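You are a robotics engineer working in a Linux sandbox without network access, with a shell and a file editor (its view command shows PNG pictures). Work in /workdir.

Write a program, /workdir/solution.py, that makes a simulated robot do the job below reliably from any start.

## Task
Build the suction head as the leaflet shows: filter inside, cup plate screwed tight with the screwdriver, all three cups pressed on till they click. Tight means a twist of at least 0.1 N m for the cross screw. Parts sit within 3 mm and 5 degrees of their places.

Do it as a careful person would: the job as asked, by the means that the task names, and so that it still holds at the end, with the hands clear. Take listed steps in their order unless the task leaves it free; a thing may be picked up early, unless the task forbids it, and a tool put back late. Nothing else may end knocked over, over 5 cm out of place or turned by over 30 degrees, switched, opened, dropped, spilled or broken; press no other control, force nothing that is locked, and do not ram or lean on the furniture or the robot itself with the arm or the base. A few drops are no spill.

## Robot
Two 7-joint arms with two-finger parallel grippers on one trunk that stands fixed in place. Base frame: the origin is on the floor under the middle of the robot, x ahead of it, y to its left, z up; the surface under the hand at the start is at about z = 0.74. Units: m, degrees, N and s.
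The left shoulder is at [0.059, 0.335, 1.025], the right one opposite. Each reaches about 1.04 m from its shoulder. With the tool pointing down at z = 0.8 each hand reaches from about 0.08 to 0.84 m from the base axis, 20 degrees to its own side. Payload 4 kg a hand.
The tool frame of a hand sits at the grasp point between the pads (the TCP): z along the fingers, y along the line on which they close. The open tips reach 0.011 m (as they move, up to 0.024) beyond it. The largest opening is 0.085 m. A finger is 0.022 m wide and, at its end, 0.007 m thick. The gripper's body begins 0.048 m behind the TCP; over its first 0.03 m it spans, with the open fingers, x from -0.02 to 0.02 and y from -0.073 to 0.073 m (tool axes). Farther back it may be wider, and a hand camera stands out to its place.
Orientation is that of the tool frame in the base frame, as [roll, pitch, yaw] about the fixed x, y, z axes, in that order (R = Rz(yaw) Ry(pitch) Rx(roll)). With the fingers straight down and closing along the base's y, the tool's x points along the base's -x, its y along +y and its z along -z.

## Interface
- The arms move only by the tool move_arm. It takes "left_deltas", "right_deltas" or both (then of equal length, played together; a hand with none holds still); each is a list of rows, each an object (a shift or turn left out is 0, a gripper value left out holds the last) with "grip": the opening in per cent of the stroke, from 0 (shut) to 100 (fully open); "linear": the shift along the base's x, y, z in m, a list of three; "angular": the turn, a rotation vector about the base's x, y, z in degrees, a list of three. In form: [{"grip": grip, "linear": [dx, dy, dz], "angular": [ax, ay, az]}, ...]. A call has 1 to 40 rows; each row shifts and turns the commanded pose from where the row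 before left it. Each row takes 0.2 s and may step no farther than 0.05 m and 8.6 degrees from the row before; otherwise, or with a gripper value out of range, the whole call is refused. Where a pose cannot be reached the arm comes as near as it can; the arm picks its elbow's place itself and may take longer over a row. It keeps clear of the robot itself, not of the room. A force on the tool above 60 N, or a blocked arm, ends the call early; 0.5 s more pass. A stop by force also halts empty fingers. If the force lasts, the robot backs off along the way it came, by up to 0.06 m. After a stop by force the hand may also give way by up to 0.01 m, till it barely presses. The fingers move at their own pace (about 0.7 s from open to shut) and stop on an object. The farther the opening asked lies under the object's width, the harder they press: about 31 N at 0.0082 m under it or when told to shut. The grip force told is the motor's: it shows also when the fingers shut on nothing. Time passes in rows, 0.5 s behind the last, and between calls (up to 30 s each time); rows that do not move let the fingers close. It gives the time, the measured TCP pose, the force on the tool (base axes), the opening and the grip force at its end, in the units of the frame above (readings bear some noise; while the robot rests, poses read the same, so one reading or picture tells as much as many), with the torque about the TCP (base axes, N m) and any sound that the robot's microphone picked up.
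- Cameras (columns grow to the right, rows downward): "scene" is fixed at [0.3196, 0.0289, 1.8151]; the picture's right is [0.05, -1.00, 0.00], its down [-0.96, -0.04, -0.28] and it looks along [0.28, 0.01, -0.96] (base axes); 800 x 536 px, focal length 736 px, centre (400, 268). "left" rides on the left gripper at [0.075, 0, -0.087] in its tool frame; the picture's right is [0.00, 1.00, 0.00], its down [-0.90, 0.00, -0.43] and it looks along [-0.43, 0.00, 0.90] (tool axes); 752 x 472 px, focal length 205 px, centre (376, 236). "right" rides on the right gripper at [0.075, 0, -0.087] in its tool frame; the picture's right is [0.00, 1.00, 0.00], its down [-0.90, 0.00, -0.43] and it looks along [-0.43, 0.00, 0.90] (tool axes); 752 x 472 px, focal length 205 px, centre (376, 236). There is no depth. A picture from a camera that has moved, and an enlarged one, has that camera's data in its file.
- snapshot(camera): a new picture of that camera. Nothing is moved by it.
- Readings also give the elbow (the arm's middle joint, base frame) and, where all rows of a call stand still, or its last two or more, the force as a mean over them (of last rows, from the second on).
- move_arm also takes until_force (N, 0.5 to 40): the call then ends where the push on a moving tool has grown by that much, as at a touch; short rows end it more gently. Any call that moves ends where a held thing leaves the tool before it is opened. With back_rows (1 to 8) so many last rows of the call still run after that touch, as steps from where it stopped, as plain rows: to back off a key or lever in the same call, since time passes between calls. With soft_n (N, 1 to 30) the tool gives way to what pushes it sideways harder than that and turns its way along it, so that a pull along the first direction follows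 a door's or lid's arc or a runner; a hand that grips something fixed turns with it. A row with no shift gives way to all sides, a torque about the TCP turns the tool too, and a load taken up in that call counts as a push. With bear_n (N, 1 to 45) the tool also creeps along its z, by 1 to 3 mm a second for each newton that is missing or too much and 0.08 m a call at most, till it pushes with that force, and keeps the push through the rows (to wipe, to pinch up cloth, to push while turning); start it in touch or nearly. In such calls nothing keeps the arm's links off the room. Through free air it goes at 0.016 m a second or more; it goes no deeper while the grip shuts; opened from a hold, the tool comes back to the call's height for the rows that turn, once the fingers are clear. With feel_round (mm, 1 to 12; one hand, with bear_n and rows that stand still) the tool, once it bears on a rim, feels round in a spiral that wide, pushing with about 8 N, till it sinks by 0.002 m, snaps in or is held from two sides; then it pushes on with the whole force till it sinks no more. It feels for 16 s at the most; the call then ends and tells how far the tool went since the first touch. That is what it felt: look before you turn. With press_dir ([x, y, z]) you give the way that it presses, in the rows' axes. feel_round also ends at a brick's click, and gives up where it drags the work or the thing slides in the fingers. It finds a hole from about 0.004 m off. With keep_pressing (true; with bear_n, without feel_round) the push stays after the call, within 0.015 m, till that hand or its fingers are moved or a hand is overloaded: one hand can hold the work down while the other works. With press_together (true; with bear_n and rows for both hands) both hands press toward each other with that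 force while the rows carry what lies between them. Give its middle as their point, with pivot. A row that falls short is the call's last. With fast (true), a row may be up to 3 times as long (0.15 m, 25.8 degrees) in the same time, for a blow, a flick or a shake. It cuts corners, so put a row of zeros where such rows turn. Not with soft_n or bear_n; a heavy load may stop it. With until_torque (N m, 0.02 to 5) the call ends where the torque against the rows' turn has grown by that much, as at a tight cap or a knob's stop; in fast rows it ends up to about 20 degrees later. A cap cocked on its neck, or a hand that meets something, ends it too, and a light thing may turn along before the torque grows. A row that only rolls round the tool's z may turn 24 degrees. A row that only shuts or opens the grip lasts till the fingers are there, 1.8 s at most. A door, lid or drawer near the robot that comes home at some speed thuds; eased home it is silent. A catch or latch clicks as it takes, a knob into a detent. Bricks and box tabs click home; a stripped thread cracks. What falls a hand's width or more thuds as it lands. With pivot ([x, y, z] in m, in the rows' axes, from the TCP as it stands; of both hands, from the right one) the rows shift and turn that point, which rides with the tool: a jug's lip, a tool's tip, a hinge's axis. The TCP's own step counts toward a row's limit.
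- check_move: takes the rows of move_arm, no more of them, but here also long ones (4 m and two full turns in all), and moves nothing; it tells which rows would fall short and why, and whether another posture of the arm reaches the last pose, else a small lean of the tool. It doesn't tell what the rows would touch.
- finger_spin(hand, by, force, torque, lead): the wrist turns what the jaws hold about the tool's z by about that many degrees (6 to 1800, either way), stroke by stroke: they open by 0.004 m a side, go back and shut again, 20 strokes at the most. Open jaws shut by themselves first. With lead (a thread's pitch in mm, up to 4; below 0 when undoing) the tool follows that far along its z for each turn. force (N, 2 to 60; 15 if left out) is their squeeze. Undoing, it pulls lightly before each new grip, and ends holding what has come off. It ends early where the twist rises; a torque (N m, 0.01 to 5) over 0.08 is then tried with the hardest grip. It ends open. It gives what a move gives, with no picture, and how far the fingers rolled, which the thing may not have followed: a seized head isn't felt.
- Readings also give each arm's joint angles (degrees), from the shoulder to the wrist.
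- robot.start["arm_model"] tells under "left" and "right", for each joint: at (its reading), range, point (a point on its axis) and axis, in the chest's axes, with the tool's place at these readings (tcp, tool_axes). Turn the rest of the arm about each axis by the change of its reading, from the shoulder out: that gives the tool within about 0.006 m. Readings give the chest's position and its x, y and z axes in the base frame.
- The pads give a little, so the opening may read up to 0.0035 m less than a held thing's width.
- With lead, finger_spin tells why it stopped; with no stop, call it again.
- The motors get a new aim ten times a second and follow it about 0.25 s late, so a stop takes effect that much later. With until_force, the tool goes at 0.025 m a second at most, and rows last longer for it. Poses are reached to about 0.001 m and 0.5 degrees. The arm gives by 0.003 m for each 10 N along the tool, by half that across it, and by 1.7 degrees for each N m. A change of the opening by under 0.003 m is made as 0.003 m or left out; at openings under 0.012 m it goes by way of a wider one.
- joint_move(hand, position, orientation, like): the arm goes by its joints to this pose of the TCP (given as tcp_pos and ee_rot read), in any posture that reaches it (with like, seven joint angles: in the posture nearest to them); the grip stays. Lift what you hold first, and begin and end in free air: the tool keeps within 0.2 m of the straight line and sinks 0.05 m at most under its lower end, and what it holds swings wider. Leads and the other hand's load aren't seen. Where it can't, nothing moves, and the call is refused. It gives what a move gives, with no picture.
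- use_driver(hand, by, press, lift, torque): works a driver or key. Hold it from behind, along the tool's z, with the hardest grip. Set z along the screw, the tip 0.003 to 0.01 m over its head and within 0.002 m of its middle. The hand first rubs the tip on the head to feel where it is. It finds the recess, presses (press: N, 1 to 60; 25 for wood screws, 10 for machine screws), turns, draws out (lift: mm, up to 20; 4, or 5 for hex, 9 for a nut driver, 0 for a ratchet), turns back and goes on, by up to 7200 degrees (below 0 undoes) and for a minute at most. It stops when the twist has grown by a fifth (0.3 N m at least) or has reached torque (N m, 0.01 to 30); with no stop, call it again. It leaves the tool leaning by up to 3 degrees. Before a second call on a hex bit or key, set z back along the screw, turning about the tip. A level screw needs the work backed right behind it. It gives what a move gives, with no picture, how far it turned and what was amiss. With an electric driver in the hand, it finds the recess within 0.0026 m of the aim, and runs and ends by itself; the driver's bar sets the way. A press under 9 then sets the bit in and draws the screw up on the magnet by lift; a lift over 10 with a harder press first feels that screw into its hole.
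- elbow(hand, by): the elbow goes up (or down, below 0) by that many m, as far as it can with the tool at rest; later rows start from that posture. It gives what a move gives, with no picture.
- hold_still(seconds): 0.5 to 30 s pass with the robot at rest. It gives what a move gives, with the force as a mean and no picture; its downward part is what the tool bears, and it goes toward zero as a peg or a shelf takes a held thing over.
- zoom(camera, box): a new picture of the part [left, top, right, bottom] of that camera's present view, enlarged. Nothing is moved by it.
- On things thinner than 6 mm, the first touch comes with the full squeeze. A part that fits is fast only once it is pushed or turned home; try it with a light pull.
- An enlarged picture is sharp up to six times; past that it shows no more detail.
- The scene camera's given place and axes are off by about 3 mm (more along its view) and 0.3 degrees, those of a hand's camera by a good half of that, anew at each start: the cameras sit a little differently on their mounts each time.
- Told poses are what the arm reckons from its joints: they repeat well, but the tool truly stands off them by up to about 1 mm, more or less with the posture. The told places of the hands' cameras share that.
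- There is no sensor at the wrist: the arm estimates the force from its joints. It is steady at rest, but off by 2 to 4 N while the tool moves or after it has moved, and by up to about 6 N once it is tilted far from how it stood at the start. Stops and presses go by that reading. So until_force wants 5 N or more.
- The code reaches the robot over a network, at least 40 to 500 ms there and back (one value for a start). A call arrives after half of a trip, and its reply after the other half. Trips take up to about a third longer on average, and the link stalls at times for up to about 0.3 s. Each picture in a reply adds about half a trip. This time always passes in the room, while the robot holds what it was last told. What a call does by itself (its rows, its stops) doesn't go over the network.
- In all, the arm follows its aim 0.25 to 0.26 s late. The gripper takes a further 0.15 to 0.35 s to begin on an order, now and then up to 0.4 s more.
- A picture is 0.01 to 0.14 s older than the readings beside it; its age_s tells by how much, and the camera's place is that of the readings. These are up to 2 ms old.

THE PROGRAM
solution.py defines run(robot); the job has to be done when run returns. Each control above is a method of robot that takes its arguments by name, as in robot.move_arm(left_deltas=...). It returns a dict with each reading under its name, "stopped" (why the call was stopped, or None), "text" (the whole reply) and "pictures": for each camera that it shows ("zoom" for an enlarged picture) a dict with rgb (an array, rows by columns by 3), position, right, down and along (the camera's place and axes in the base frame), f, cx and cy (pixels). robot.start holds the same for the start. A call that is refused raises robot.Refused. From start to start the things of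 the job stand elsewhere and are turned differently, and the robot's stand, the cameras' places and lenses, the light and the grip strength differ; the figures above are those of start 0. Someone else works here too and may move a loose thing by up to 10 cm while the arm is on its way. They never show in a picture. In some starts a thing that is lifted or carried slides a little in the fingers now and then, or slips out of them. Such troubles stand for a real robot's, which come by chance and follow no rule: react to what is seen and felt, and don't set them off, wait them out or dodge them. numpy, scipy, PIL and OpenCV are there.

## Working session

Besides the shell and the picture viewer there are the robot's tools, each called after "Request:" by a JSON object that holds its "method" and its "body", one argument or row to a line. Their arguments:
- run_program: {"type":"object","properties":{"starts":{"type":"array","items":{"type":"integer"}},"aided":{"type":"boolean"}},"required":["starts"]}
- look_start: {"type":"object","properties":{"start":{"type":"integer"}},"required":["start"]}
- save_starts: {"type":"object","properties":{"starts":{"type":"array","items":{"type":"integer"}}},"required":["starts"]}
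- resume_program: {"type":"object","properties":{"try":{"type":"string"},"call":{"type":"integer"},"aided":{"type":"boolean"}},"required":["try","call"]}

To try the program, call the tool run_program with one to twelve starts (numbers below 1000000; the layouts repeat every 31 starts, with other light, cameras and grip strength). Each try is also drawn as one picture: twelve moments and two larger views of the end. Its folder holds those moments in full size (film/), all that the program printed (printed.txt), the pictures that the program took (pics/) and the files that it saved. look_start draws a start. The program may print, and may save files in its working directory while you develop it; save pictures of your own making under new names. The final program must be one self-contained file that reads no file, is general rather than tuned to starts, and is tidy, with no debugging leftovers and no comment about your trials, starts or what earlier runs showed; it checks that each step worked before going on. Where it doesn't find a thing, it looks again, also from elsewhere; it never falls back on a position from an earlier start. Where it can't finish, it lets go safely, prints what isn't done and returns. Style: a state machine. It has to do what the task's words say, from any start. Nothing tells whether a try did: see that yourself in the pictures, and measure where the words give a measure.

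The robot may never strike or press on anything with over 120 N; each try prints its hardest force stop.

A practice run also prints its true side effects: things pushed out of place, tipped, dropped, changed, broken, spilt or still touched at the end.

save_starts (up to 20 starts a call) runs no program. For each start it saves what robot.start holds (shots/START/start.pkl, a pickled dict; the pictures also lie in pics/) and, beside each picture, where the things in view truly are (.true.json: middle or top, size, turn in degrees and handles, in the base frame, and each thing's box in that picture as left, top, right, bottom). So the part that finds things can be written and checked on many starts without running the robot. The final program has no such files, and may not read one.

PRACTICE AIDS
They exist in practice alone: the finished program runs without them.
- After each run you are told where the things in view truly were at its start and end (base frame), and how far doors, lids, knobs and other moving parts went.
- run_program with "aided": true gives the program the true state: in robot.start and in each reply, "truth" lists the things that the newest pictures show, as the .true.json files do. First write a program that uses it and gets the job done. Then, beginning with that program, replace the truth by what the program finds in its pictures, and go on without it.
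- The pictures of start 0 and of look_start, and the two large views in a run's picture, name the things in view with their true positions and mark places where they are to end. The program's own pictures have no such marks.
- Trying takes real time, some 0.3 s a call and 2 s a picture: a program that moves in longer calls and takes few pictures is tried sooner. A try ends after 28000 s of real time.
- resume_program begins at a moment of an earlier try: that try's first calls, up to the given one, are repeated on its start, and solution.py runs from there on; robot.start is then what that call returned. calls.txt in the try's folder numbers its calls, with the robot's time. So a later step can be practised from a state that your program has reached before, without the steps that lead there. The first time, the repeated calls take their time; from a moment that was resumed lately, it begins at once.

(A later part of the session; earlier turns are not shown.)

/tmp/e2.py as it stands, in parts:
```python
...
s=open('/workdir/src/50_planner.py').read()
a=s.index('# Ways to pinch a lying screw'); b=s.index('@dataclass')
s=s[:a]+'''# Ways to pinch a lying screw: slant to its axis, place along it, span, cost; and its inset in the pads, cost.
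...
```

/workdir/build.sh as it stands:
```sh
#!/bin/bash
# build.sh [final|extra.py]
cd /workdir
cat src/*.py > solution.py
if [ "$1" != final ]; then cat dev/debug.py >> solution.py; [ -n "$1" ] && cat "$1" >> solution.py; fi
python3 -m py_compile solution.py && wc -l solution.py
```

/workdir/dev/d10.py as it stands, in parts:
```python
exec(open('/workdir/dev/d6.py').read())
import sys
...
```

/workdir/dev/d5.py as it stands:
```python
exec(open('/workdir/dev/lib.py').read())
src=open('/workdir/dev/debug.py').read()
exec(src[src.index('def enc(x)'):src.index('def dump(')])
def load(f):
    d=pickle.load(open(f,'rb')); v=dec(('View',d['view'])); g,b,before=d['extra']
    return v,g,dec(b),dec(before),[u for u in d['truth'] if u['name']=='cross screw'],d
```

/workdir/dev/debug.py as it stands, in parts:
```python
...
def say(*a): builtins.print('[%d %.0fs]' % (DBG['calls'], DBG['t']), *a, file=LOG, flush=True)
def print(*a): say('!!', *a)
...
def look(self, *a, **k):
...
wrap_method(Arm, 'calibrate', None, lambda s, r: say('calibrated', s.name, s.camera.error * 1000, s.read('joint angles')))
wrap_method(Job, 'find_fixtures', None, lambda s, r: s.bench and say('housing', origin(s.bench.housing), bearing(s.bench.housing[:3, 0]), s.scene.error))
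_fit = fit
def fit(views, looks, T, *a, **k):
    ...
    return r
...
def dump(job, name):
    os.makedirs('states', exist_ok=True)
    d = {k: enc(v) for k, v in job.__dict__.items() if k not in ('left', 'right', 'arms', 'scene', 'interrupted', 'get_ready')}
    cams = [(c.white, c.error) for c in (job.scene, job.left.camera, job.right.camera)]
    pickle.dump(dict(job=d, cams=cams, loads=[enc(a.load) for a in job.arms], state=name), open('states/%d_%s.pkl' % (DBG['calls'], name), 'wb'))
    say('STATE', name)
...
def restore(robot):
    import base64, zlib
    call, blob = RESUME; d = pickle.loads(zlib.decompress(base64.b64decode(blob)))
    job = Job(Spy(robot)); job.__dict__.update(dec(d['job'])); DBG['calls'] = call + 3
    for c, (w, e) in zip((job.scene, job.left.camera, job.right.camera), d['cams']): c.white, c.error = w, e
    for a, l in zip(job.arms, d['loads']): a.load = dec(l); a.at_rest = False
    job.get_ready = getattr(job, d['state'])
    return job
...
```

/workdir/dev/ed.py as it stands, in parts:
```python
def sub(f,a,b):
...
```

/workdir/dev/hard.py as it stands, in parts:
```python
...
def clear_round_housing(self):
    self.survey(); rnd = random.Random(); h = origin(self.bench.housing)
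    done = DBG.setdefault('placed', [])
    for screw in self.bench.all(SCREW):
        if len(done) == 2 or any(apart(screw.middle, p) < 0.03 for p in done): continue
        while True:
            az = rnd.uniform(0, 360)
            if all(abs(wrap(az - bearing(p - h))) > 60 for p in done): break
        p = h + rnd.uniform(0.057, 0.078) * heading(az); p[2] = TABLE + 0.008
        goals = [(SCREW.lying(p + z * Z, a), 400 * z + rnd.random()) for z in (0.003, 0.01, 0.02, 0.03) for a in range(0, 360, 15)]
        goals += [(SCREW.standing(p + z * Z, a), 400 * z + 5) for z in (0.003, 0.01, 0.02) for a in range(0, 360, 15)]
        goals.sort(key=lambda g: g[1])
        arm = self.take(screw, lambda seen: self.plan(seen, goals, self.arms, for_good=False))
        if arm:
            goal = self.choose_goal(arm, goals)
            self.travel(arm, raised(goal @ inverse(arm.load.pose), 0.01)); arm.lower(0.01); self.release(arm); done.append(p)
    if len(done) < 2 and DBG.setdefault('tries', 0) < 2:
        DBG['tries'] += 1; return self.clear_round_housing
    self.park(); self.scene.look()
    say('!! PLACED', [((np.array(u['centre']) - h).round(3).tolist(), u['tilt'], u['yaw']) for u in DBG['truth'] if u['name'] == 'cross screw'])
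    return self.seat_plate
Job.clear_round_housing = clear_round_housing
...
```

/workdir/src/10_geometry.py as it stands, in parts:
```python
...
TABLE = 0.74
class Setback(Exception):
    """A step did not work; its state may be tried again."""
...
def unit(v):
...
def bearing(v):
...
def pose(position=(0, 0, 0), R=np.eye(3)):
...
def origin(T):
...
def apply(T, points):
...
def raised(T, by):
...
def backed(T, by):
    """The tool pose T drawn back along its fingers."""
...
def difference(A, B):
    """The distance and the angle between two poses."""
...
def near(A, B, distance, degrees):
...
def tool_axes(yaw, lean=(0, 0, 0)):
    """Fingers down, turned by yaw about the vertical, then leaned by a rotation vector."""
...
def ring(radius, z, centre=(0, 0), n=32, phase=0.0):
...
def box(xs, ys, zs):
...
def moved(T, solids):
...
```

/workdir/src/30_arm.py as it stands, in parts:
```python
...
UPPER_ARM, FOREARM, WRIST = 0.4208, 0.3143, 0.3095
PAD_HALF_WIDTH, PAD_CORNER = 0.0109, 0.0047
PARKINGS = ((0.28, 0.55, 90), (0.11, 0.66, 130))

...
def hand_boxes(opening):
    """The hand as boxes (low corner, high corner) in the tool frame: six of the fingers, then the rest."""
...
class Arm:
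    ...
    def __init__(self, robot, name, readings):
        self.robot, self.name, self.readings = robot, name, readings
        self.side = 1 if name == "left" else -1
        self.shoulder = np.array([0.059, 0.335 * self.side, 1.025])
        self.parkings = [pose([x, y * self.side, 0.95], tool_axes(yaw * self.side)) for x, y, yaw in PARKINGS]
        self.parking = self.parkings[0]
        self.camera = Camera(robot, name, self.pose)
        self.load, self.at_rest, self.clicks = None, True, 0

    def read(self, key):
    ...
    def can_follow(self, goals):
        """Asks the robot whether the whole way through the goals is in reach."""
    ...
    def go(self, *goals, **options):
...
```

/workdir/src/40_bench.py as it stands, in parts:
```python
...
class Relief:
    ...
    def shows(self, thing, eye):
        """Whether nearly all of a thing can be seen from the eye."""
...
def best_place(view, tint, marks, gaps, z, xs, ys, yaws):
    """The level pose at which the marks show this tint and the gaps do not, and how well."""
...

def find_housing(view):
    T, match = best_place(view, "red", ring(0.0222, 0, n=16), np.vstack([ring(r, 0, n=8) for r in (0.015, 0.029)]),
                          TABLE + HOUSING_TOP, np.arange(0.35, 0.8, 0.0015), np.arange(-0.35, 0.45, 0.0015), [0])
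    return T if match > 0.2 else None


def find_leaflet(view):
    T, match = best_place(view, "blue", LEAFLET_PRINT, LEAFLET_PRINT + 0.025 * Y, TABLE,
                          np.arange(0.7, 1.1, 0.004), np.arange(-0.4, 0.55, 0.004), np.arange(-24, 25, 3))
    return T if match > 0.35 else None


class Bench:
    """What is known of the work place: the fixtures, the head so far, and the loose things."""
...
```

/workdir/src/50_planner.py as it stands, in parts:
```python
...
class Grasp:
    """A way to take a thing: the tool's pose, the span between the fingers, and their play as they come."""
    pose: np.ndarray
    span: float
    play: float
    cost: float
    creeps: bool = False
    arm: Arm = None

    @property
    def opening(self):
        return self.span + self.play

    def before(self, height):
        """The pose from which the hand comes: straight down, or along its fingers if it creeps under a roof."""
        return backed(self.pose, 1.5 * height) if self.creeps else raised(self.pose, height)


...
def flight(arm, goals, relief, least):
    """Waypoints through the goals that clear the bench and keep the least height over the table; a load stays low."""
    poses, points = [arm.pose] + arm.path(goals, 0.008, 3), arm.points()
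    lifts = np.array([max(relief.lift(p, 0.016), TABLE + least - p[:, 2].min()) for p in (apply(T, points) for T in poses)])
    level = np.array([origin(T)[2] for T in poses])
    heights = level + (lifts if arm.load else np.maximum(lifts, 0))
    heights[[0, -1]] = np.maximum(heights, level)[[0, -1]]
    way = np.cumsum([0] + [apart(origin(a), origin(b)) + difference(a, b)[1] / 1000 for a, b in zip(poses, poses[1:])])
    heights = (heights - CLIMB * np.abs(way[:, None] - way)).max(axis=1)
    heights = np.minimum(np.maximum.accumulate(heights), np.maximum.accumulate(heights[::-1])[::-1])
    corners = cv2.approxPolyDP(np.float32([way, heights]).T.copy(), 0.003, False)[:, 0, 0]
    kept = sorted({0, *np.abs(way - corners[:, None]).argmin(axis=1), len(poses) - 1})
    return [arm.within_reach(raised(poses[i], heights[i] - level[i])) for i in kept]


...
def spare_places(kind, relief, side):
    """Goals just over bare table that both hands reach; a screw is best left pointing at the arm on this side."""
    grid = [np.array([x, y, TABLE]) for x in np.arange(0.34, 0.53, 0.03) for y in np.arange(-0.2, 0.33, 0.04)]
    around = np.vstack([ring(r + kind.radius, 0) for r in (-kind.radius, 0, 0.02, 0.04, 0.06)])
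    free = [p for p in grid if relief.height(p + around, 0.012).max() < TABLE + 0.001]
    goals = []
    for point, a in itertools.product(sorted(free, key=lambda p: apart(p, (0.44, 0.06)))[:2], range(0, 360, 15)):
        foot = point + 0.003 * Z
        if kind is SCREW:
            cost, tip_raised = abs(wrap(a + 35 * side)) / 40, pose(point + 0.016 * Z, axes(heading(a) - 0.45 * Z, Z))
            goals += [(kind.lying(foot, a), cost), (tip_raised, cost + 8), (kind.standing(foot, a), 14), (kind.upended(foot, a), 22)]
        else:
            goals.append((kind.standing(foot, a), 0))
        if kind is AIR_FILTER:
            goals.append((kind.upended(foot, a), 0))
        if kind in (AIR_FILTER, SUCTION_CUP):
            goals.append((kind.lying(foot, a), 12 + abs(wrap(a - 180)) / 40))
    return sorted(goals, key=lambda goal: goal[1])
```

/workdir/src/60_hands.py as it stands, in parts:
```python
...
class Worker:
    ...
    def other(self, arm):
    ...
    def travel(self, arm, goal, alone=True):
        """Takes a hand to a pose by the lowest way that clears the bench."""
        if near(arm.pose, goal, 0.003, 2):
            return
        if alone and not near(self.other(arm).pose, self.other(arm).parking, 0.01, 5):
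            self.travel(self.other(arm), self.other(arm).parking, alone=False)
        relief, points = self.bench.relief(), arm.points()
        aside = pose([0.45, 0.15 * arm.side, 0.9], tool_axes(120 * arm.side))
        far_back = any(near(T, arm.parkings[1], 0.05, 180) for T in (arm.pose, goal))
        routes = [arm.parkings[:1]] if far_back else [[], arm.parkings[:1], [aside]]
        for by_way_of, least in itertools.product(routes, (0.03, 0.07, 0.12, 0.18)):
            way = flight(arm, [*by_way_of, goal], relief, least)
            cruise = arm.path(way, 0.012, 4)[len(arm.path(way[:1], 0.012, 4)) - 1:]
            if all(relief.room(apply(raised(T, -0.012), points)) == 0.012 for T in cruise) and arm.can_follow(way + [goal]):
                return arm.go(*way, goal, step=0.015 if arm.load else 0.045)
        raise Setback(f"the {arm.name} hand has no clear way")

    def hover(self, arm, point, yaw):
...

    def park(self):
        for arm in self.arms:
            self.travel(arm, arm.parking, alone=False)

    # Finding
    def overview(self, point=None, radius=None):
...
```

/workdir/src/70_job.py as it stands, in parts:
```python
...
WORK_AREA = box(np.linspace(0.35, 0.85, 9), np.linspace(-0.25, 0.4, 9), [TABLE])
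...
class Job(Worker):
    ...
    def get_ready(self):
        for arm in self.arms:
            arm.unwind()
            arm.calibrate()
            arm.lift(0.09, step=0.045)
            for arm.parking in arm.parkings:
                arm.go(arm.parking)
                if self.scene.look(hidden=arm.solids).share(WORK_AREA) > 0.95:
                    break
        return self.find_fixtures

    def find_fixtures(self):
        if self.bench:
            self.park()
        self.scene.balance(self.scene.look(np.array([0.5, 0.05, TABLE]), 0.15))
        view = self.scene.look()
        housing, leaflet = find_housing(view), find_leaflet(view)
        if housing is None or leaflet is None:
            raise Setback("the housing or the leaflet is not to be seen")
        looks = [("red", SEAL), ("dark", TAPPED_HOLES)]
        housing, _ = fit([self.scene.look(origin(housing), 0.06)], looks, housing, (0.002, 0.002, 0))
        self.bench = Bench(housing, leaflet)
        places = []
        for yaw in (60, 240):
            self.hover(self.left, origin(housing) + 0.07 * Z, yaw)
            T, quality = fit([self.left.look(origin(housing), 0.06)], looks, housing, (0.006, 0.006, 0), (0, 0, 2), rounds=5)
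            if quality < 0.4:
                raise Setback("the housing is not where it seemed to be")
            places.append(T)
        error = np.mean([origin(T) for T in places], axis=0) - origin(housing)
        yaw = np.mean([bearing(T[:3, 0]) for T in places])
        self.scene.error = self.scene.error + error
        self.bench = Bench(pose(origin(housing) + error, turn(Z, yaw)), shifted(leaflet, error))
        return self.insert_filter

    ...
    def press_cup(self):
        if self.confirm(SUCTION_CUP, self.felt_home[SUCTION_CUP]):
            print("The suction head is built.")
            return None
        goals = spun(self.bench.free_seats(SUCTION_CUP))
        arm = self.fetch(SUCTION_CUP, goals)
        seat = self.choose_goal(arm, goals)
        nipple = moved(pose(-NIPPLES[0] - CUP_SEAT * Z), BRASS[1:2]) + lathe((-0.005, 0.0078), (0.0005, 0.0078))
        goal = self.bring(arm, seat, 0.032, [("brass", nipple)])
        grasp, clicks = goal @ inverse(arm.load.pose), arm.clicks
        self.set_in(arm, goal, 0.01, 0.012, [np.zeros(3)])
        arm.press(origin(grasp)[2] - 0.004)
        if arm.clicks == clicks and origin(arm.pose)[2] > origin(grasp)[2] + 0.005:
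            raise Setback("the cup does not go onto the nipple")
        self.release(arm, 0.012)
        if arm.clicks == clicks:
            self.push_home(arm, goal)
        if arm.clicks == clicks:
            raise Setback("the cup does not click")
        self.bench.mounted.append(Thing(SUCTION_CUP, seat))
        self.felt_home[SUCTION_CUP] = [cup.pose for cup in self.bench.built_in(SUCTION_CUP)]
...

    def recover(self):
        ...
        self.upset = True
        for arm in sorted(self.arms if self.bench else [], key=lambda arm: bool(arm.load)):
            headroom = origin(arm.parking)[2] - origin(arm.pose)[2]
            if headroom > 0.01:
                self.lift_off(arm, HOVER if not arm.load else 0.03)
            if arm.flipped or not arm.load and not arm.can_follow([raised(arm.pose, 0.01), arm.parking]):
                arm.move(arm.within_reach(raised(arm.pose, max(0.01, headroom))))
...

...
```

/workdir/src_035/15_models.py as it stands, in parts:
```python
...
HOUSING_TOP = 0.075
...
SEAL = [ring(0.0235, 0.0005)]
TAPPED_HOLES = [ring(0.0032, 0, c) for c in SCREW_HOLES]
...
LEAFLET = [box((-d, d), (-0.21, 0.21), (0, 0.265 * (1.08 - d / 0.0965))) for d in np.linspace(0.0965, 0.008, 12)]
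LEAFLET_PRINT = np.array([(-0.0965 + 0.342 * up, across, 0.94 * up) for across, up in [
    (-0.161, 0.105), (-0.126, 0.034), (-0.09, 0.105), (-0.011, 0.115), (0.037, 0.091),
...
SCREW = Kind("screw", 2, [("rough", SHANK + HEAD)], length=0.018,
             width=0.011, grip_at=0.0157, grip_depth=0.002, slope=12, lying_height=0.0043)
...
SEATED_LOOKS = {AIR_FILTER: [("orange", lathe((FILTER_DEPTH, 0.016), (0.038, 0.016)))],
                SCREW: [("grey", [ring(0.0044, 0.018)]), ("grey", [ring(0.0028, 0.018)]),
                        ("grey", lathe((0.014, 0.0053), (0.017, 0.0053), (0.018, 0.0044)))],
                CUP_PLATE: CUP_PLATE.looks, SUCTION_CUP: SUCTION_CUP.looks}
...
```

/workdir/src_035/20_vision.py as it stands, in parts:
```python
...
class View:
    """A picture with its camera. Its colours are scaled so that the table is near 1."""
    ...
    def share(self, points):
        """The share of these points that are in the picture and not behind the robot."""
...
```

View /workdir/v/a.png

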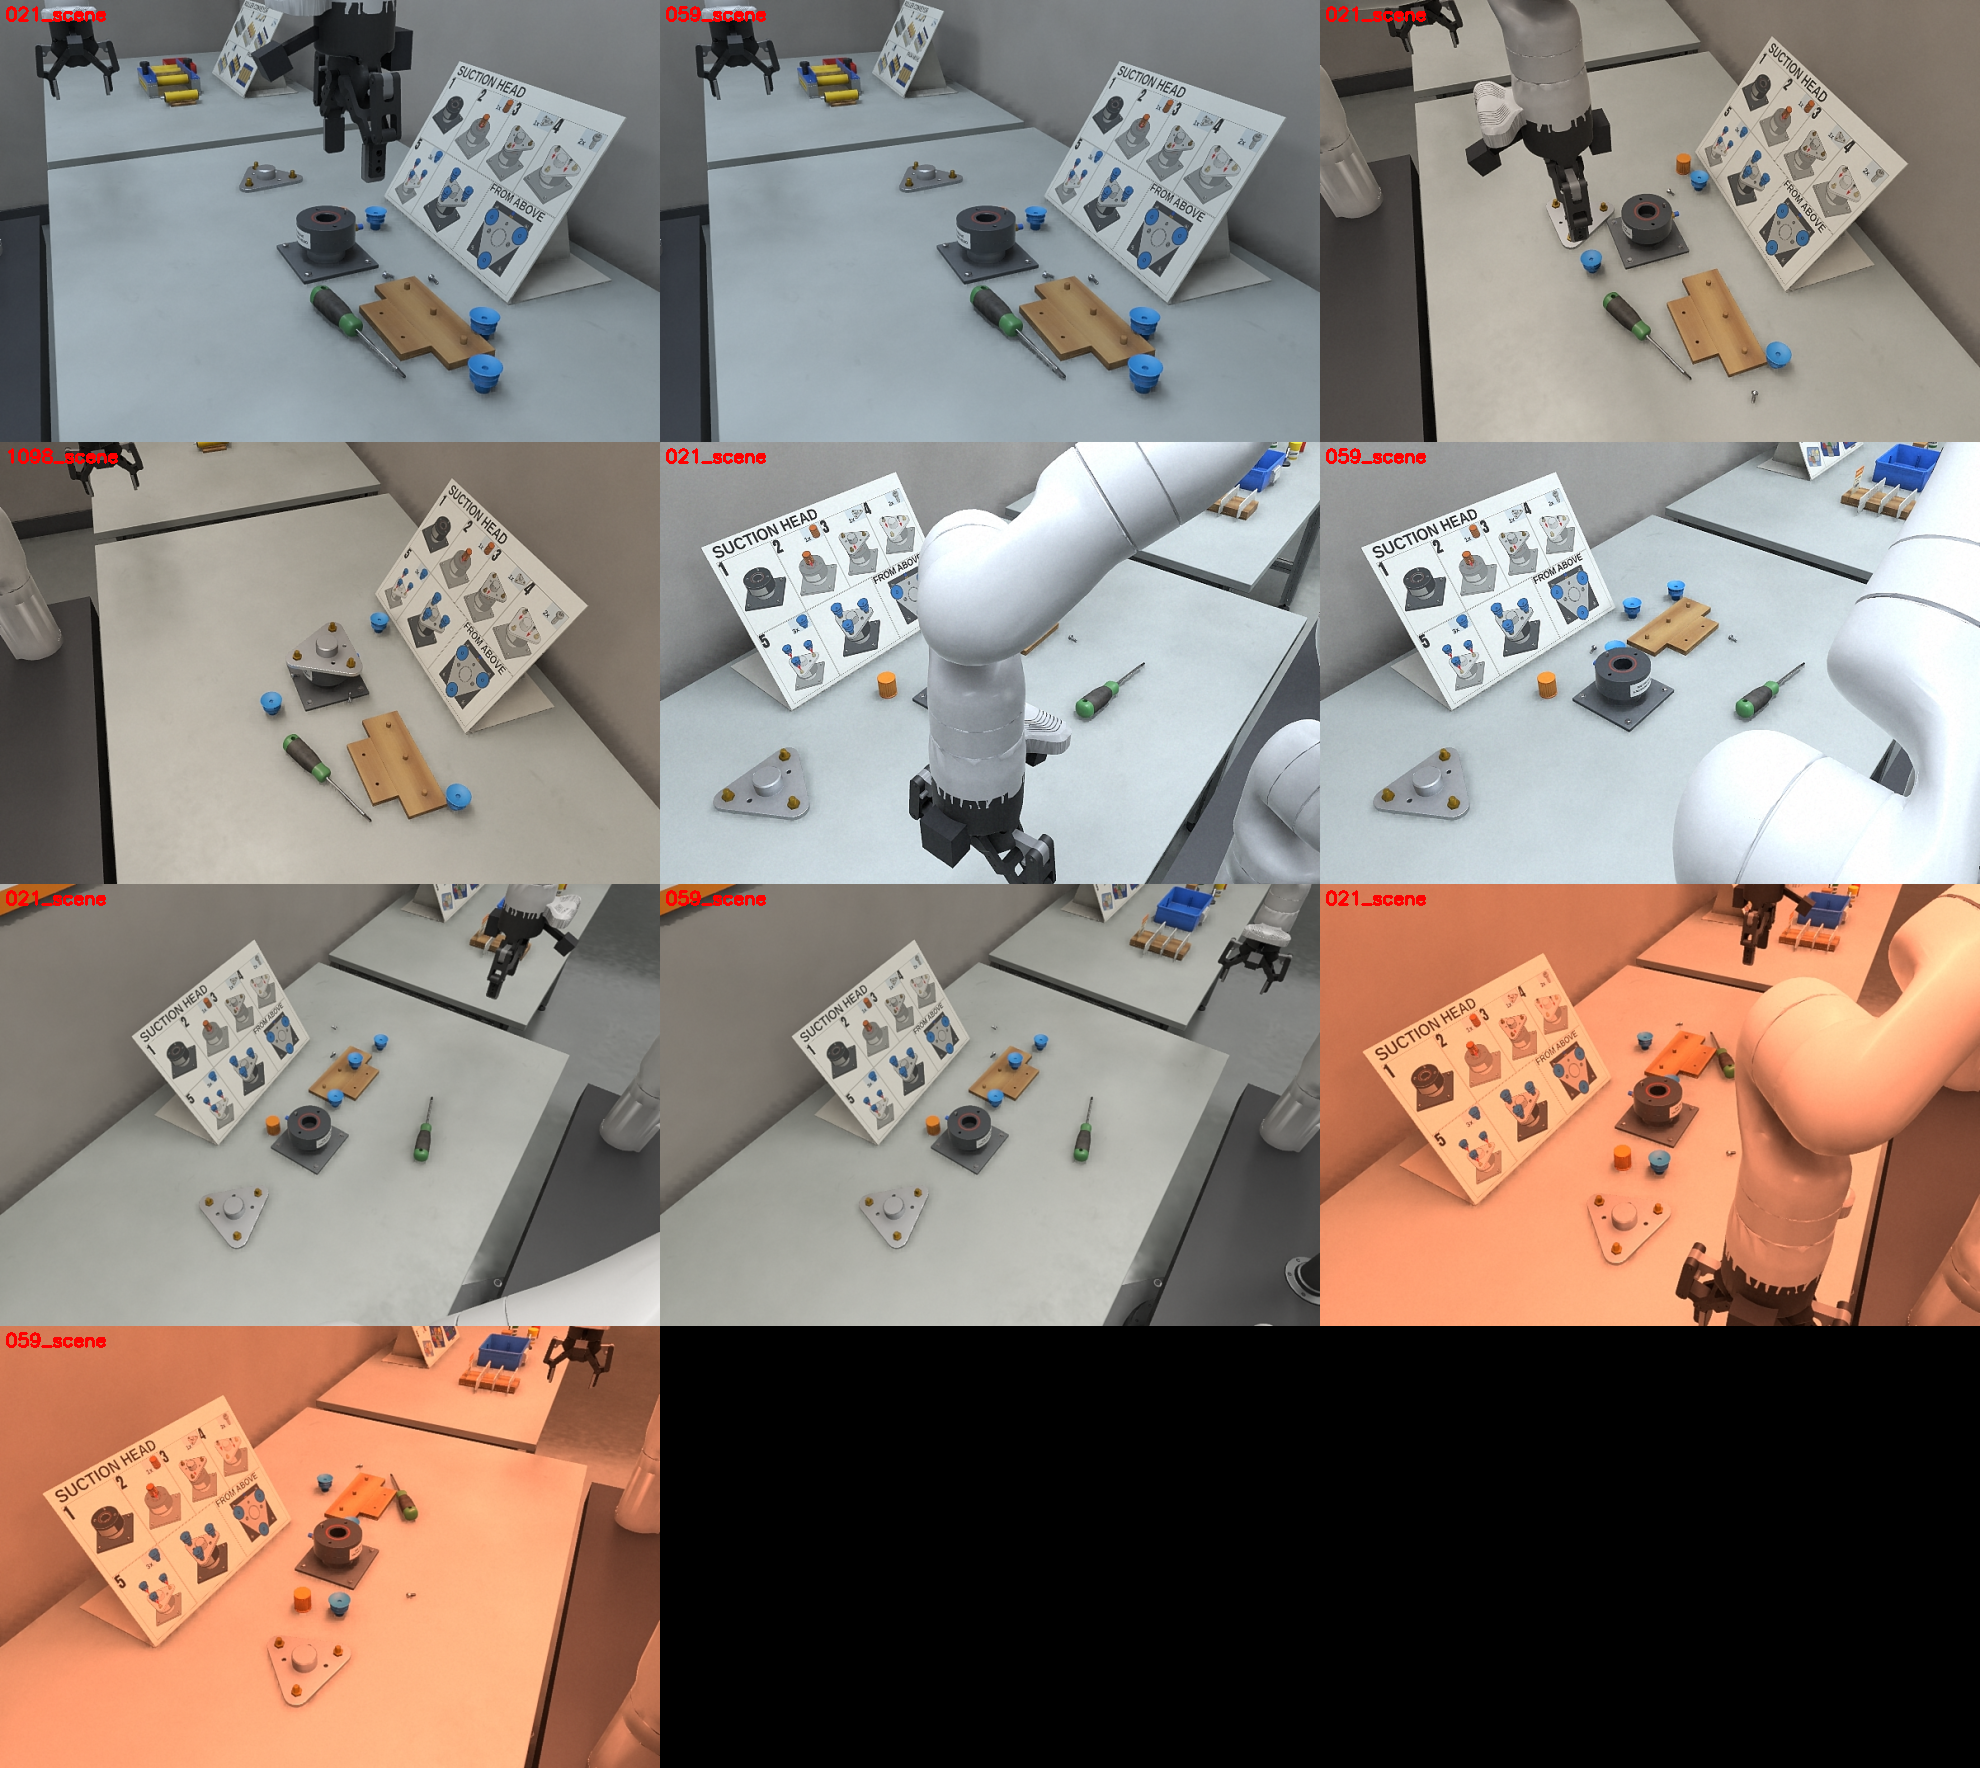

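```bash
cd /workdir; cat dev/d6.py; grep -h "move_arm" runs/036_start67/moves.txt | head -14 | cut -c1-250; cat > dev/d13.py <<'E'
exec(open('/workdir/dev/lib.py').read())
def solids(side,x,y,yaw,z=0.95,out=0.05):
    T=pose([x,y*side,z],tool_axes(yaw*side)); sh=np.array([0.059,0.335*side,1.025]); w=origin(backed(T,WRIST))
    d=np.linalg.norm(w-sh); a=(UPPER_ARM**2-FOREARM**2+d*d)/(2*d); h=np.sqrt(UPPER_ARM**2-a*a); u=unit(w-sh); up=unit(Z-u*u[2])
    el=sh+a*u+h*up
    joints=[sh,el,w]; cube=box(*[(-0.06,0.06)]*3)
    return moved(T,[box(*c.T) for c in hand_boxes(0.085)])+[np.vstack([a+cube,b+cube]) for a,b in zip(joints,joints[1:])]+[np.vstack([sh+cube,sh+cube-0.28*Z])]
C=[(0.28,0.55,90),(0.11,0.66,130),(-0.1,0.62,160),(0.2,0.17,0),(0.26,0.3,40),(0.5,0.62,60),(0.6,0.6,60)]
print(C)
for n in [6,47,51,62,64,67,69,98,110,130,131,135,167,168,190,0,1,2]:
    pic=pickle.load(open(f'/workdir/shots/{n}/start.pkl','rb'))['pictures']['scene']
    side=1 if pic['position'][1]>0 else -1
    print('%3d'%n,np.round(pic['position'],2),' '.join('%.2f'%View(pic,np.ones(3),0,solids(side,*c)).share(WORK_AREA) for c in C),'free %.2f'%View(pic,np.ones(3)).share(WORK_AREA))
E
python3 dev/d13.py
```

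```text
exec(open('/workdir/dev/d5.py').read())
def mkarm(name,T=None,opening=0.085):
    a=Arm.__new__(Arm); a.name=name; a.side=1 if name=='left' else -1; a.shoulder=np.array([0.059,0.335*a.side,1.025]); a.load=None
    a.parkings=[pose([x, y * a.side, 0.95], tool_axes(yaw * a.side)) for x, y, yaw in PARKINGS]; a.parking=a.parkings[0]
    put(a,a.parking if T is None else T,opening); return a
def put(a,T,opening): a.readings={a.name+'_tcp_pos':origin(T),a.name+'_ee_rot':Rotation.from_matrix(T[:3,:3]).as_euler('xyz',degrees=True),a.name+'_opening':opening}
def state(run,i=-1,name='*'):
    f=sorted(glob.glob('/workdir/runs/%s/states/*_%s.pkl'%(run,name)),key=lambda f:int(f.split('/')[-1].split('_')[0]))[i]
    return dec(pickle.load(open(f,'rb'))['job'])['bench']
5 move_arm left 1 {} [{'grip': 99.99999999999999}] [0.3603, 0.2398, 0.9503] [180.0, 0.1, -150.0] F [0.8, 0.3, -1.2] w 0.0851 0.1 [-14.8, 10.5, -36.1, 116.7, 7.6, 54.9, 124.8] 
6 move_arm left 5 {} [] [0.3596, 0.2397, 0.8595] [-180.0, 0.0, -150.1] F [0.6, 1.2, -0.7] w 0.0851 0.1 [-8.1, 21.3, -31.2, 125.6, 18.2, 37.3, 114.1] 
9 move_arm left 5 {} [] [0.3595, 0.3303, 0.8599] [-179.9, 0.0, -150.0] F [-0.7, 0.8, -0.6] w 0.0851 0.1 [-25.8, 19.9, -31.6, 127.9, 17.5, 36.2, 131.5] 
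12 move_arm left 5 {} [] [0.3595, 0.4202, 0.86] [-179.9, 0.0, -150.0] F [-0.5, -0.3, -3.1] w 0.0851 0.0 [-41.7, 21.2, -31.0, 125.6, 17.8, 37.3, 148.1] 
15 move_arm left 4 {} [] [0.3597, 0.4197, 0.9499] [-180.0, 0.1, -150.0] F [-0.3, 1.1, -1.6] w 0.0851 0.0 [-48.5, 10.5, -36.3, 116.8, 7.7, 54.8, 158.2] 
17 move_arm left 11 {} [] [0.2797, 0.5512, 0.9501] [-179.9, -0.1, -89.9] F [0.5, 0.8, -1.1] w 0.0851 0.0 [-61.6, 8.5, -18.0, 117.3, 3.0, 54.7, 131.9] 
19 move_arm left 8 {} [] [0.1102, 0.6596, 0.9497] [179.9, -0.3, -50.2] F [-0.5, 0.4, -0.8] w 0.0851 0.2 [-81.0, 10.4, 0.8, 114.3, -0.4, 55.4, 132.2] 
22 move_arm right 1 {} [{'grip': 99.99999999999999}] [0.3601, -0.24, 0.9499] [179.8, 0.1, 149.9] F [-0.9, 0.2, -0.1] w 0.0851 0.1 [-13.8, 10.2, -34.5, 116.9, 7.0, 54.7, 125.5] 
23 move_arm right 5 {} [] [0.3598, -0.2399, 0.8597] [180.0, -0.1, 149.9] F [-0.3, 0.6, -1.1] w 0.0851 0.1 [-7.4, 21.2, -30.1, 125.5, 17.3, 37.3, 115.1] 
26 move_arm right 5 {} [] [0.3597, -0.33, 0.8596] [179.8, -0.1, 149.9] F [-1.4, 0.3, -0.9] w 0.0851 0.1 [-24.8, 19.7, -30.4, 127.9, 16.5, 36.1, 132.4] 
29 move_arm right 5 {} [] [0.3598, -0.4206, 0.8599] [179.8, -0.1, 149.9] F [-0.5, 1.4, -0.5] w 0.0851 0.0 [-40.8, 21.1, -29.7, 125.5, 16.8, 37.2, 149.2] 
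32 move_arm right 4 {} [] [0.3595, -0.4202, 0.9503] [179.9, 0.1, 149.9] F [-0.2, 0.5, -0.9] w 0.0851 0.1 [-47.3, 10.2, -34.6, 116.8, 7.0, 54.9, 158.9] 
34 move_arm right 11 {} [] [0.2798, -0.5502, 0.9499] [-179.7, -0.1, 90.0] F [-0.4, 0.3, -0.7] w 0.0851 0.2 [-59.8, 8.5, -16.6, 117.3, 3.2, 54.9, 131.5] 
40 move_arm left 21 {} [] [0.6031, 0.1879, 0.8847] [179.7, 0.2, -119.7] F [0.9, 0.6, 0.7] w 0.0851 0.1 [-0.2, 45.7, -29.0, 74.1, 22.7, 66.1, 89.1] 
[(0.28, 0.55, 90), (0.11, 0.66, 130), (-0.1, 0.62, 160), (0.2, 0.17, 0), (0.26, 0.3, 40), (0.5, 0.62, 60), (0.6, 0.6, 60)]
  6 [0.24 0.67 1.57] 0.60 1.00 1.00 1.00 0.88 0.00 0.05 free 1.00
 47 [0.26 0.8  1.42] 0.57 1.00 1.00 1.00 0.95 0.37 0.62 free 1.00
 51 [ 0.43 -0.51  1.54] 0.86 0.86 0.86 0.86 0.86 0.86 0.85 free 0.86
 62 [ 0.25 -0.73  1.23] 0.26 0.99 0.99 0.99 0.91 0.93 0.99 free 0.99
 64 [ 0.38 -0.6   1.51] 1.00 1.00 1.00 1.00 1.00 0.26 0.09 free 1.00
 67 [0.08 0.8  1.46] 0.17 0.48 1.00 0.99 0.80 0.70 0.59 free 1.00
 69 [0.26 0.58 1.58] 0.85 0.98 0.98 0.98 0.85 0.07 0.12 free 0.98
 98 [0.08 0.81 1.39] 0.27 0.20 1.00 0.99 0.83 0.83 0.69 free 1.00
110 [0.11 0.7  1.43] 0.00 0.37 0.98 0.95 0.73 0.48 0.38 free 0.98
130 [-0.07  0.96  1.61] 0.30 0.37 1.00 0.95 0.77 0.54 0.52 free 1.00
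131 [ 0.16 -0.68  1.14] 0.26 0.26 0.98 0.98 0.83 0.98 0.98 free 0.98
135 [0.39 0.38 1.76] 0.99 0.99 0.99 0.99 0.99 0.99 0.99 free 0.99
167 [-0.12  1.36  1.76] 0.54 0.77 1.00 0.99 0.88 0.64 0.69 free 1.00
168 [0.4  0.89 1.39] 1.00 1.00 1.00 1.00 1.00 0.20 0.53 free 1.00
190 [0.43 0.32 1.75] 0.89 0.89 0.89 0.89 0.89 0.89 0.89 free 0.89
  0 [0.32 0.03 1.82] 1.00 1.00 1.00 1.00 1.00 1.00 1.00 free 1.00
  1 [0.33 0.07 1.84] 0.99 0.99 0.99 0.99 0.99 0.99 0.99 free 0.99
  2 [0.34 0.12 1.71] 0.95 0.95 0.95 0.95 0.95 0.95 0.95 free 0.95
```

```bash
cd /workdir; cp -r src src_036; cat dev/ed.py; python3 - <<'E'
exec(open('/workdir/dev/ed.py').read())
sub('15', "(-0.0965 + 0.342 * up, across, 0.94 * up)", "(-0.091 + 0.342 * up, across, 0.94 * up - 0.011)")
sub('30', "PARKINGS = ((0.28, 0.55, 90), (0.11, 0.66, 130))", "\n# The way along which a hand draws back (x, y, yaw), as far as it takes to clear the scene camera's view.\nRETREAT = ((0.28, 0.55, 90), (0.114, 0.68, 130), (-0.105, 0.644, 165))")
sub('30', """        self.parkings = [pose([x, y * self.side, 0.95], tool_axes(yaw * self.side)) for x, y, yaw in PARKINGS]
        self.parking = self.parkings[0]
""", """        self.retreat = [pose([x, y * self.side, 0.95], tool_axes(yaw * self.side)) for x, y, yaw in RETREAT]
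        self.parking = 0
""")
sub('30', """    @property
    def flipped(self):""", """    @property
    def parked(self):
        return near(self.pose, self.retreat[self.parking], 0.01, 5)

    @property
    def flipped(self):""")
sub('50', """    kept = sorted({0, *np.abs(way - corners[:, None]).argmin(axis=1), len(poses) - 1})
""", """    stations = [np.argmin([sum(difference(T, goal)) for T in poses]) for goal in goals[:-1]]
    kept = sorted({0, *stations, *np.abs(way - corners[:, None]).argmin(axis=1), len(poses) - 1})
""")
sub('60', """        if alone and not near(self.other(arm).pose, self.other(arm).parking, 0.01, 5):
            self.travel(self.other(arm), self.other(arm).parking, alone=False)
        relief, points = self.bench.relief(), arm.points()
        aside = pose([0.45, 0.15 * arm.side, 0.9], tool_axes(120 * arm.side))
        far_back = any(near(T, arm.parkings[1], 0.05, 180) for T in (arm.pose, goal))
        routes = [arm.parkings[:1]] if far_back else [[], arm.parkings[:1], [aside]]
        for by_way_of, least in itertools.product(routes, (0.03, 0.07, 0.12, 0.18)):
""", """        if alone:
            self.park(self.other(arm))
        if arm.parked and arm.parking:
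            arm.go(*arm.retreat[arm.parking - 1::-1])
        relief, points = self.bench.relief(), arm.points()
        aside = pose([0.45, 0.15 * arm.side, 0.9], tool_axes(120 * arm.side))
        routes = [[], [aside]] if arm.load else [[], arm.retreat[:1], [aside]]
        for by_way_of, least in itertools.product(routes, (0.03, 0.07, 0.12, 0.18)):
""")
sub('60', """    def park(self):
        for arm in self.arms:
            self.travel(arm, arm.parking, alone=False)
""", """    def park(self, *arms):
        for arm in arms or self.arms:
            if not arm.parked:
                self.travel(arm, arm.retreat[0], alone=False)
            if not arm.parked:
                arm.go(*arm.retreat[:arm.parking + 1])
""")
sub('60', """        if kind is SCREW:
            self.hover(self.left, origin(self.bench.housing) + 0.08 * Z, 180)
            view = self.left.look(origin(self.bench.housing), 0.05)
        else:
            self.park()
            view = self.overview(origin(self.bench.housing), 0.1)
        self.bench.mounted = [thing for thing in self.bench.mounted if thing.kind is not kind]
        for seat in seats:
            seen, quality = fit([view], SEATED_LOOKS[kind], seat, (0.002, 0.002, 0), rounds=5)
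""", """        if seats:
            self.hover(self.left, apply(self.bench.housing, 0.08 * Z if kind is SCREW else [-0.05, 0, 0.13]), 180)
        self.bench.mounted = [thing for thing in self.bench.mounted if thing.kind is not kind]
        for seat in seats:
            view = self.left.look(apply(seat, kind.length / 2 * Z), kind.radius + 0.025)
            seen, quality = fit([view], SEATED_LOOKS[kind], seat, (0.002, 0.002, 0), rounds=5)
""")
sub('40', """def find_housing(view):
    T, match = best_place(view, "red", ring(0.0222, 0, n=16), np.vstack([ring(r, 0, n=8) for r in (0.015, 0.029)]),
                          TABLE + HOUSING_TOP, np.arange(0.35, 0.8, 0.0015), np.arange(-0.35, 0.45, 0.0015), [0])
    return T if match > 0.2 else None
""", """def find_housing(view):
    \"\"\"The pose of the housing's top, known by its red seal and its holes.\"\"\"
    T, match = best_place(view, "red", ring(0.0222, 0, n=16), np.vstack([ring(r, 0, n=8) for r in (0.015, 0.029)]),
                          TABLE + HOUSING_TOP, np.arange(0.35, 0.8, 0.0015), np.arange(-0.35, 0.45, 0.0015), [0])
    if match < 0.15:
        raise Setback("the housing is not to be seen")
    return fit([view], [("red", SEAL), ("dark", TAPPED_HOLES)], T, (0.002, 0.002, 0), (0, 0, 2), rounds=5)[0]
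""")
sub('40', """    return T if match > 0.35 else None
""", """    if match < 0.3:
        raise Setback("the leaflet is not to be seen")
    return T
""")
sub('70', """            for arm.parking in arm.parkings:
                arm.go(arm.parking)
                if self.scene.look(hidden=arm.solids).share(WORK_AREA) > 0.95:
                    break
""", """            for arm.parking, station in enumerate(arm.retreat):
                arm.go(station)
                view = self.scene.look(hidden=arm.solids)
                if view.share(WORK_AREA[view.shows(WORK_AREA)]) > 0.95:
                    break
""")
sub('70', """        housing, leaflet = find_housing(view), find_leaflet(view)
        if housing is None or leaflet is None:
            raise Setback("the housing or the leaflet is not to be seen")
        looks = [("red", SEAL), ("dark", TAPPED_HOLES)]
        housing, _ = fit([self.scene.look(origin(housing), 0.06)], looks, housing, (0.002, 0.002, 0))
        self.bench = Bench(housing, leaflet)
        places = []
        for yaw in (60, 240):
            self.hover(self.left, origin(housing) + 0.07 * Z, yaw)
            T, quality = fit([self.left.look(origin(housing), 0.06)], looks, housing, (0.006, 0.006, 0), (0, 0, 2), rounds=5)
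            if quality < 0.4:
                raise Setback("the housing is not where it seemed to be")
            places.append(T)
""", """        leaflet, housing = find_leaflet(view), find_housing(self.scene.look(origin(find_housing(view)), 0.06))
        self.bench, places = Bench(housing, leaflet), [housing]
        for yaw in (60, 240):
            self.hover(self.left, origin(places[-1]) + 0.07 * Z, yaw)
            places.append(find_housing(self.left.look(origin(places[-1]), 0.07)))
        if not near(places[1], places[2], 0.004, 3):
            raise Setback("the two close looks at the housing do not agree")
""")
sub('70', """        error = np.mean([origin(T) for T in places], axis=0) - origin(housing)
        yaw = np.mean([bearing(T[:3, 0]) for T in places])
""", """        error = np.mean([origin(T) for T in places[1:]], axis=0) - origin(housing)
        yaw = np.mean([bearing(T[:3, 0]) for T in places[1:]])
""")
sub('70', """            print("The suction head is built.")
""", """            self.park()
            print("The suction head is built.")
""")
sub('70', """        for arm in sorted(self.arms if self.bench else [], key=lambda arm: bool(arm.load)):
            headroom = origin(arm.parking)[2] - origin(arm.pose)[2]
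""", """        for arm in sorted((arm for arm in self.arms if self.bench and not arm.parked), key=lambda arm: bool(arm.load)):
            headroom = origin(arm.retreat[0])[2] - origin(arm.pose)[2]
""")
sub('70', "arm.can_follow([raised(arm.pose, 0.01), arm.parking])", "arm.can_follow([raised(arm.pose, 0.01), arm.retreat[0]])")
E
grep -n "parking\|PARKING" src/*.py dev/debug.py dev/hard.py dev/inject.py dev/d10.py; grep -h "fit in find_fixtures" runs/03[456]*/log.txt | awk '{print $6,$8,$9,$10,$11,$12,$13,$14,$15,$16,$17,$18,$19}' | head -30
```

```text
def sub(f,a,b):
    import glob
    f=glob.glob('/workdir/src/%s*'%f)[0] if f[0].isdigit() else f
    s=open(f).read(); assert s.count(a)==1,(f,s.count(a),a); open(f,'w').write(s.replace(a,b))
src/30_arm.py:71:        self.parking = 0
src/30_arm.py:88:        return near(self.pose, self.retreat[self.parking], 0.01, 5)
src/60_hands.py:31:        if arm.parked and arm.parking:
src/60_hands.py:32:            arm.go(*arm.retreat[arm.parking - 1::-1])
src/60_hands.py:62:                arm.go(*arm.retreat[:arm.parking + 1])
src/70_job.py:39:            for arm.parking, station in enumerate(arm.retreat):
q0.60 [0.4 0.1 0. ] [0. 0. 0.] to [0.6579 0.0416 0.815 ]
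q0.64 [-7.5 -0.8 0. ] [ 0. 0. -0.1] to [0.6505 0.0408 0.815
q0.69 [-7.5 -1.1 0. ] [ 0. 0. -0.4] to [0.6504 0.0405 0.815
q0.66 [-1.1 -0.7 0. ] [0. 0. 0.] to [0.6009 0.0873 0.815 ]
q0.63 [-0.6 3.2 0. ] [ 0. 0. -0.3] to [0.6003 0.0906 0.815
q0.68 [-1.1 3.4 0. ] [ 0. 0. -1.1] to [0.5998 0.0907 0.815
q0.66 [-1.1 -0.7 0. ] [0. 0. 0.] to [0.5994 0.0873 0.815 ]
q0.63 [0.1 3.4 0. ] [ 0. 0. -0.2] to [0.5996 0.0908 0.815
q0.66 [0.2 3.9 0. ] [ 0. 0. -0.7] to [0.5997 0.0912 0.815
q0.66 [-1. -0.2 0. ] [0. 0. 0.] to [0.646 0.1373 0.815 ]
q0.60 [4.2 3. 0. ] [0. 0. 0.1] to [0.6501 0.1403 0.815 ]
q0.66 [3.8 2.5 0. ] [ 0. 0. -0.7] to [0.6498 0.1398 0.815
q0.67 [-1.2 -0.1 0. ] [0. 0. 0.] to [0.5948 0.1374 0.815 ]
q0.62 [4.7 2.8 0. ] [ 0. 0. -0.1] to [0.5995 0.1402 0.815
q0.69 [4.7 3. 0. ] [ 0. 0. -0.8] to [0.5995 0.1405 0.815
q0.65 [-0.9 -0.9 0. ] [0. 0. 0.] to [0.6536 0.0406 0.815 ]
q0.64 [-3.9 -0.4 0. ] [ 0. 0. -0.] to [0.6497 0.0401 0.815
q0.70 [-2.7 -1.5 0. ] [ 0. 0. -0.8] to [0.6509 0.0391 0.815
q0.67 [-0.5 -1. 0. ] [0. 0. 0.] to [0.6 0.0885 0.815 ]
q0.64 [-0.1 2.5 0. ] [ 0. 0. -0.4] to [0.6 0.091 0.815]
q0.68 [-0.7 0.9 0. ] [ 0. 0. -0.9] to [0.5993 0.0894 0.815
q0.64 [-0.4 -0.8 0. ] [0. 0. 0.] to [0.5986 0.0902 0.815 ]
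q0.65 [ 1.7 -0.4 0. ] [0. 0. 0.1] to [0.6003 0.0898 0.815
q0.68 [1.6 0.4 0. ] [ 0. 0. -0.1] to [0.6002 0.0907 0.815
q0.64 [-0.6 -0.4 0. ] [0. 0. 0.] to [0.5954 0.0891 0.815 ]
q0.64 [4.7 1.3 0. ] [0. 0. 0.1] to [0.6001 0.0904 0.815 ]
q0.70 [4.2 1.4 0. ] [ 0. 0. -0.8] to [0.5996 0.0905 0.815
q0.64 [-0.3 -0.2 0. ] [0. 0. 0.] to [0.5972 0.1898 0.815 ]
q0.65 [2.4 0.8 0. ] [ 0. 0. -0.2] to [0.5996 0.1906 0.815
q0.70 [ 2.1 -0.3 0. ] [ 0. 0. -1.] to [0.5993 0.1896
```

```bash
cd /workdir; python3 - <<'E'
exec(open('/workdir/dev/ed.py').read())
sub('/workdir/dev/d6.py', "a.parkings=[pose([x, y * a.side, 0.95], tool_axes(yaw * a.side)) for x, y, yaw in PARKINGS]; a.parking=a.parkings[0]", "a.retreat=[pose([x, y * a.side, 0.95], tool_axes(yaw * a.side)) for x, y, yaw in RETREAT]; a.parking=0")
sub('/workdir/dev/d6.py', "a.parking if T is None", "a.retreat[0] if T is None")
sub('/workdir/dev/debug.py', "state=name), open(", "state=name, parkings=[a.parking for a in job.arms]), open(")
sub('/workdir/dev/debug.py', "    job.get_ready = getattr(job, d['state'])", "    for a, p in zip(job.arms, d.get('parkings', [0, 0])): a.parking = p\n    job.get_ready = getattr(job, d['state'])")
sub('/workdir/dev/debug.py', "say('housing', origin(s.bench.housing), bearing(s.bench.housing[:3, 0]), s.scene.error)", "say('housing', origin(s.bench.housing), bearing(s.bench.housing[:3, 0]), s.scene.error, 'leaflet', origin(s.bench.leaflet), 'parkings', [a.parking for a in s.arms])")
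E
rm -rf runs/02[0-8]*/dbg runs/029*/dbg runs/030*/dbg; ./build.sh; df -h /workdir | tail -1
```

```text
2146 solution.py
/dev/vda        252G   41G   41G  50% /
```

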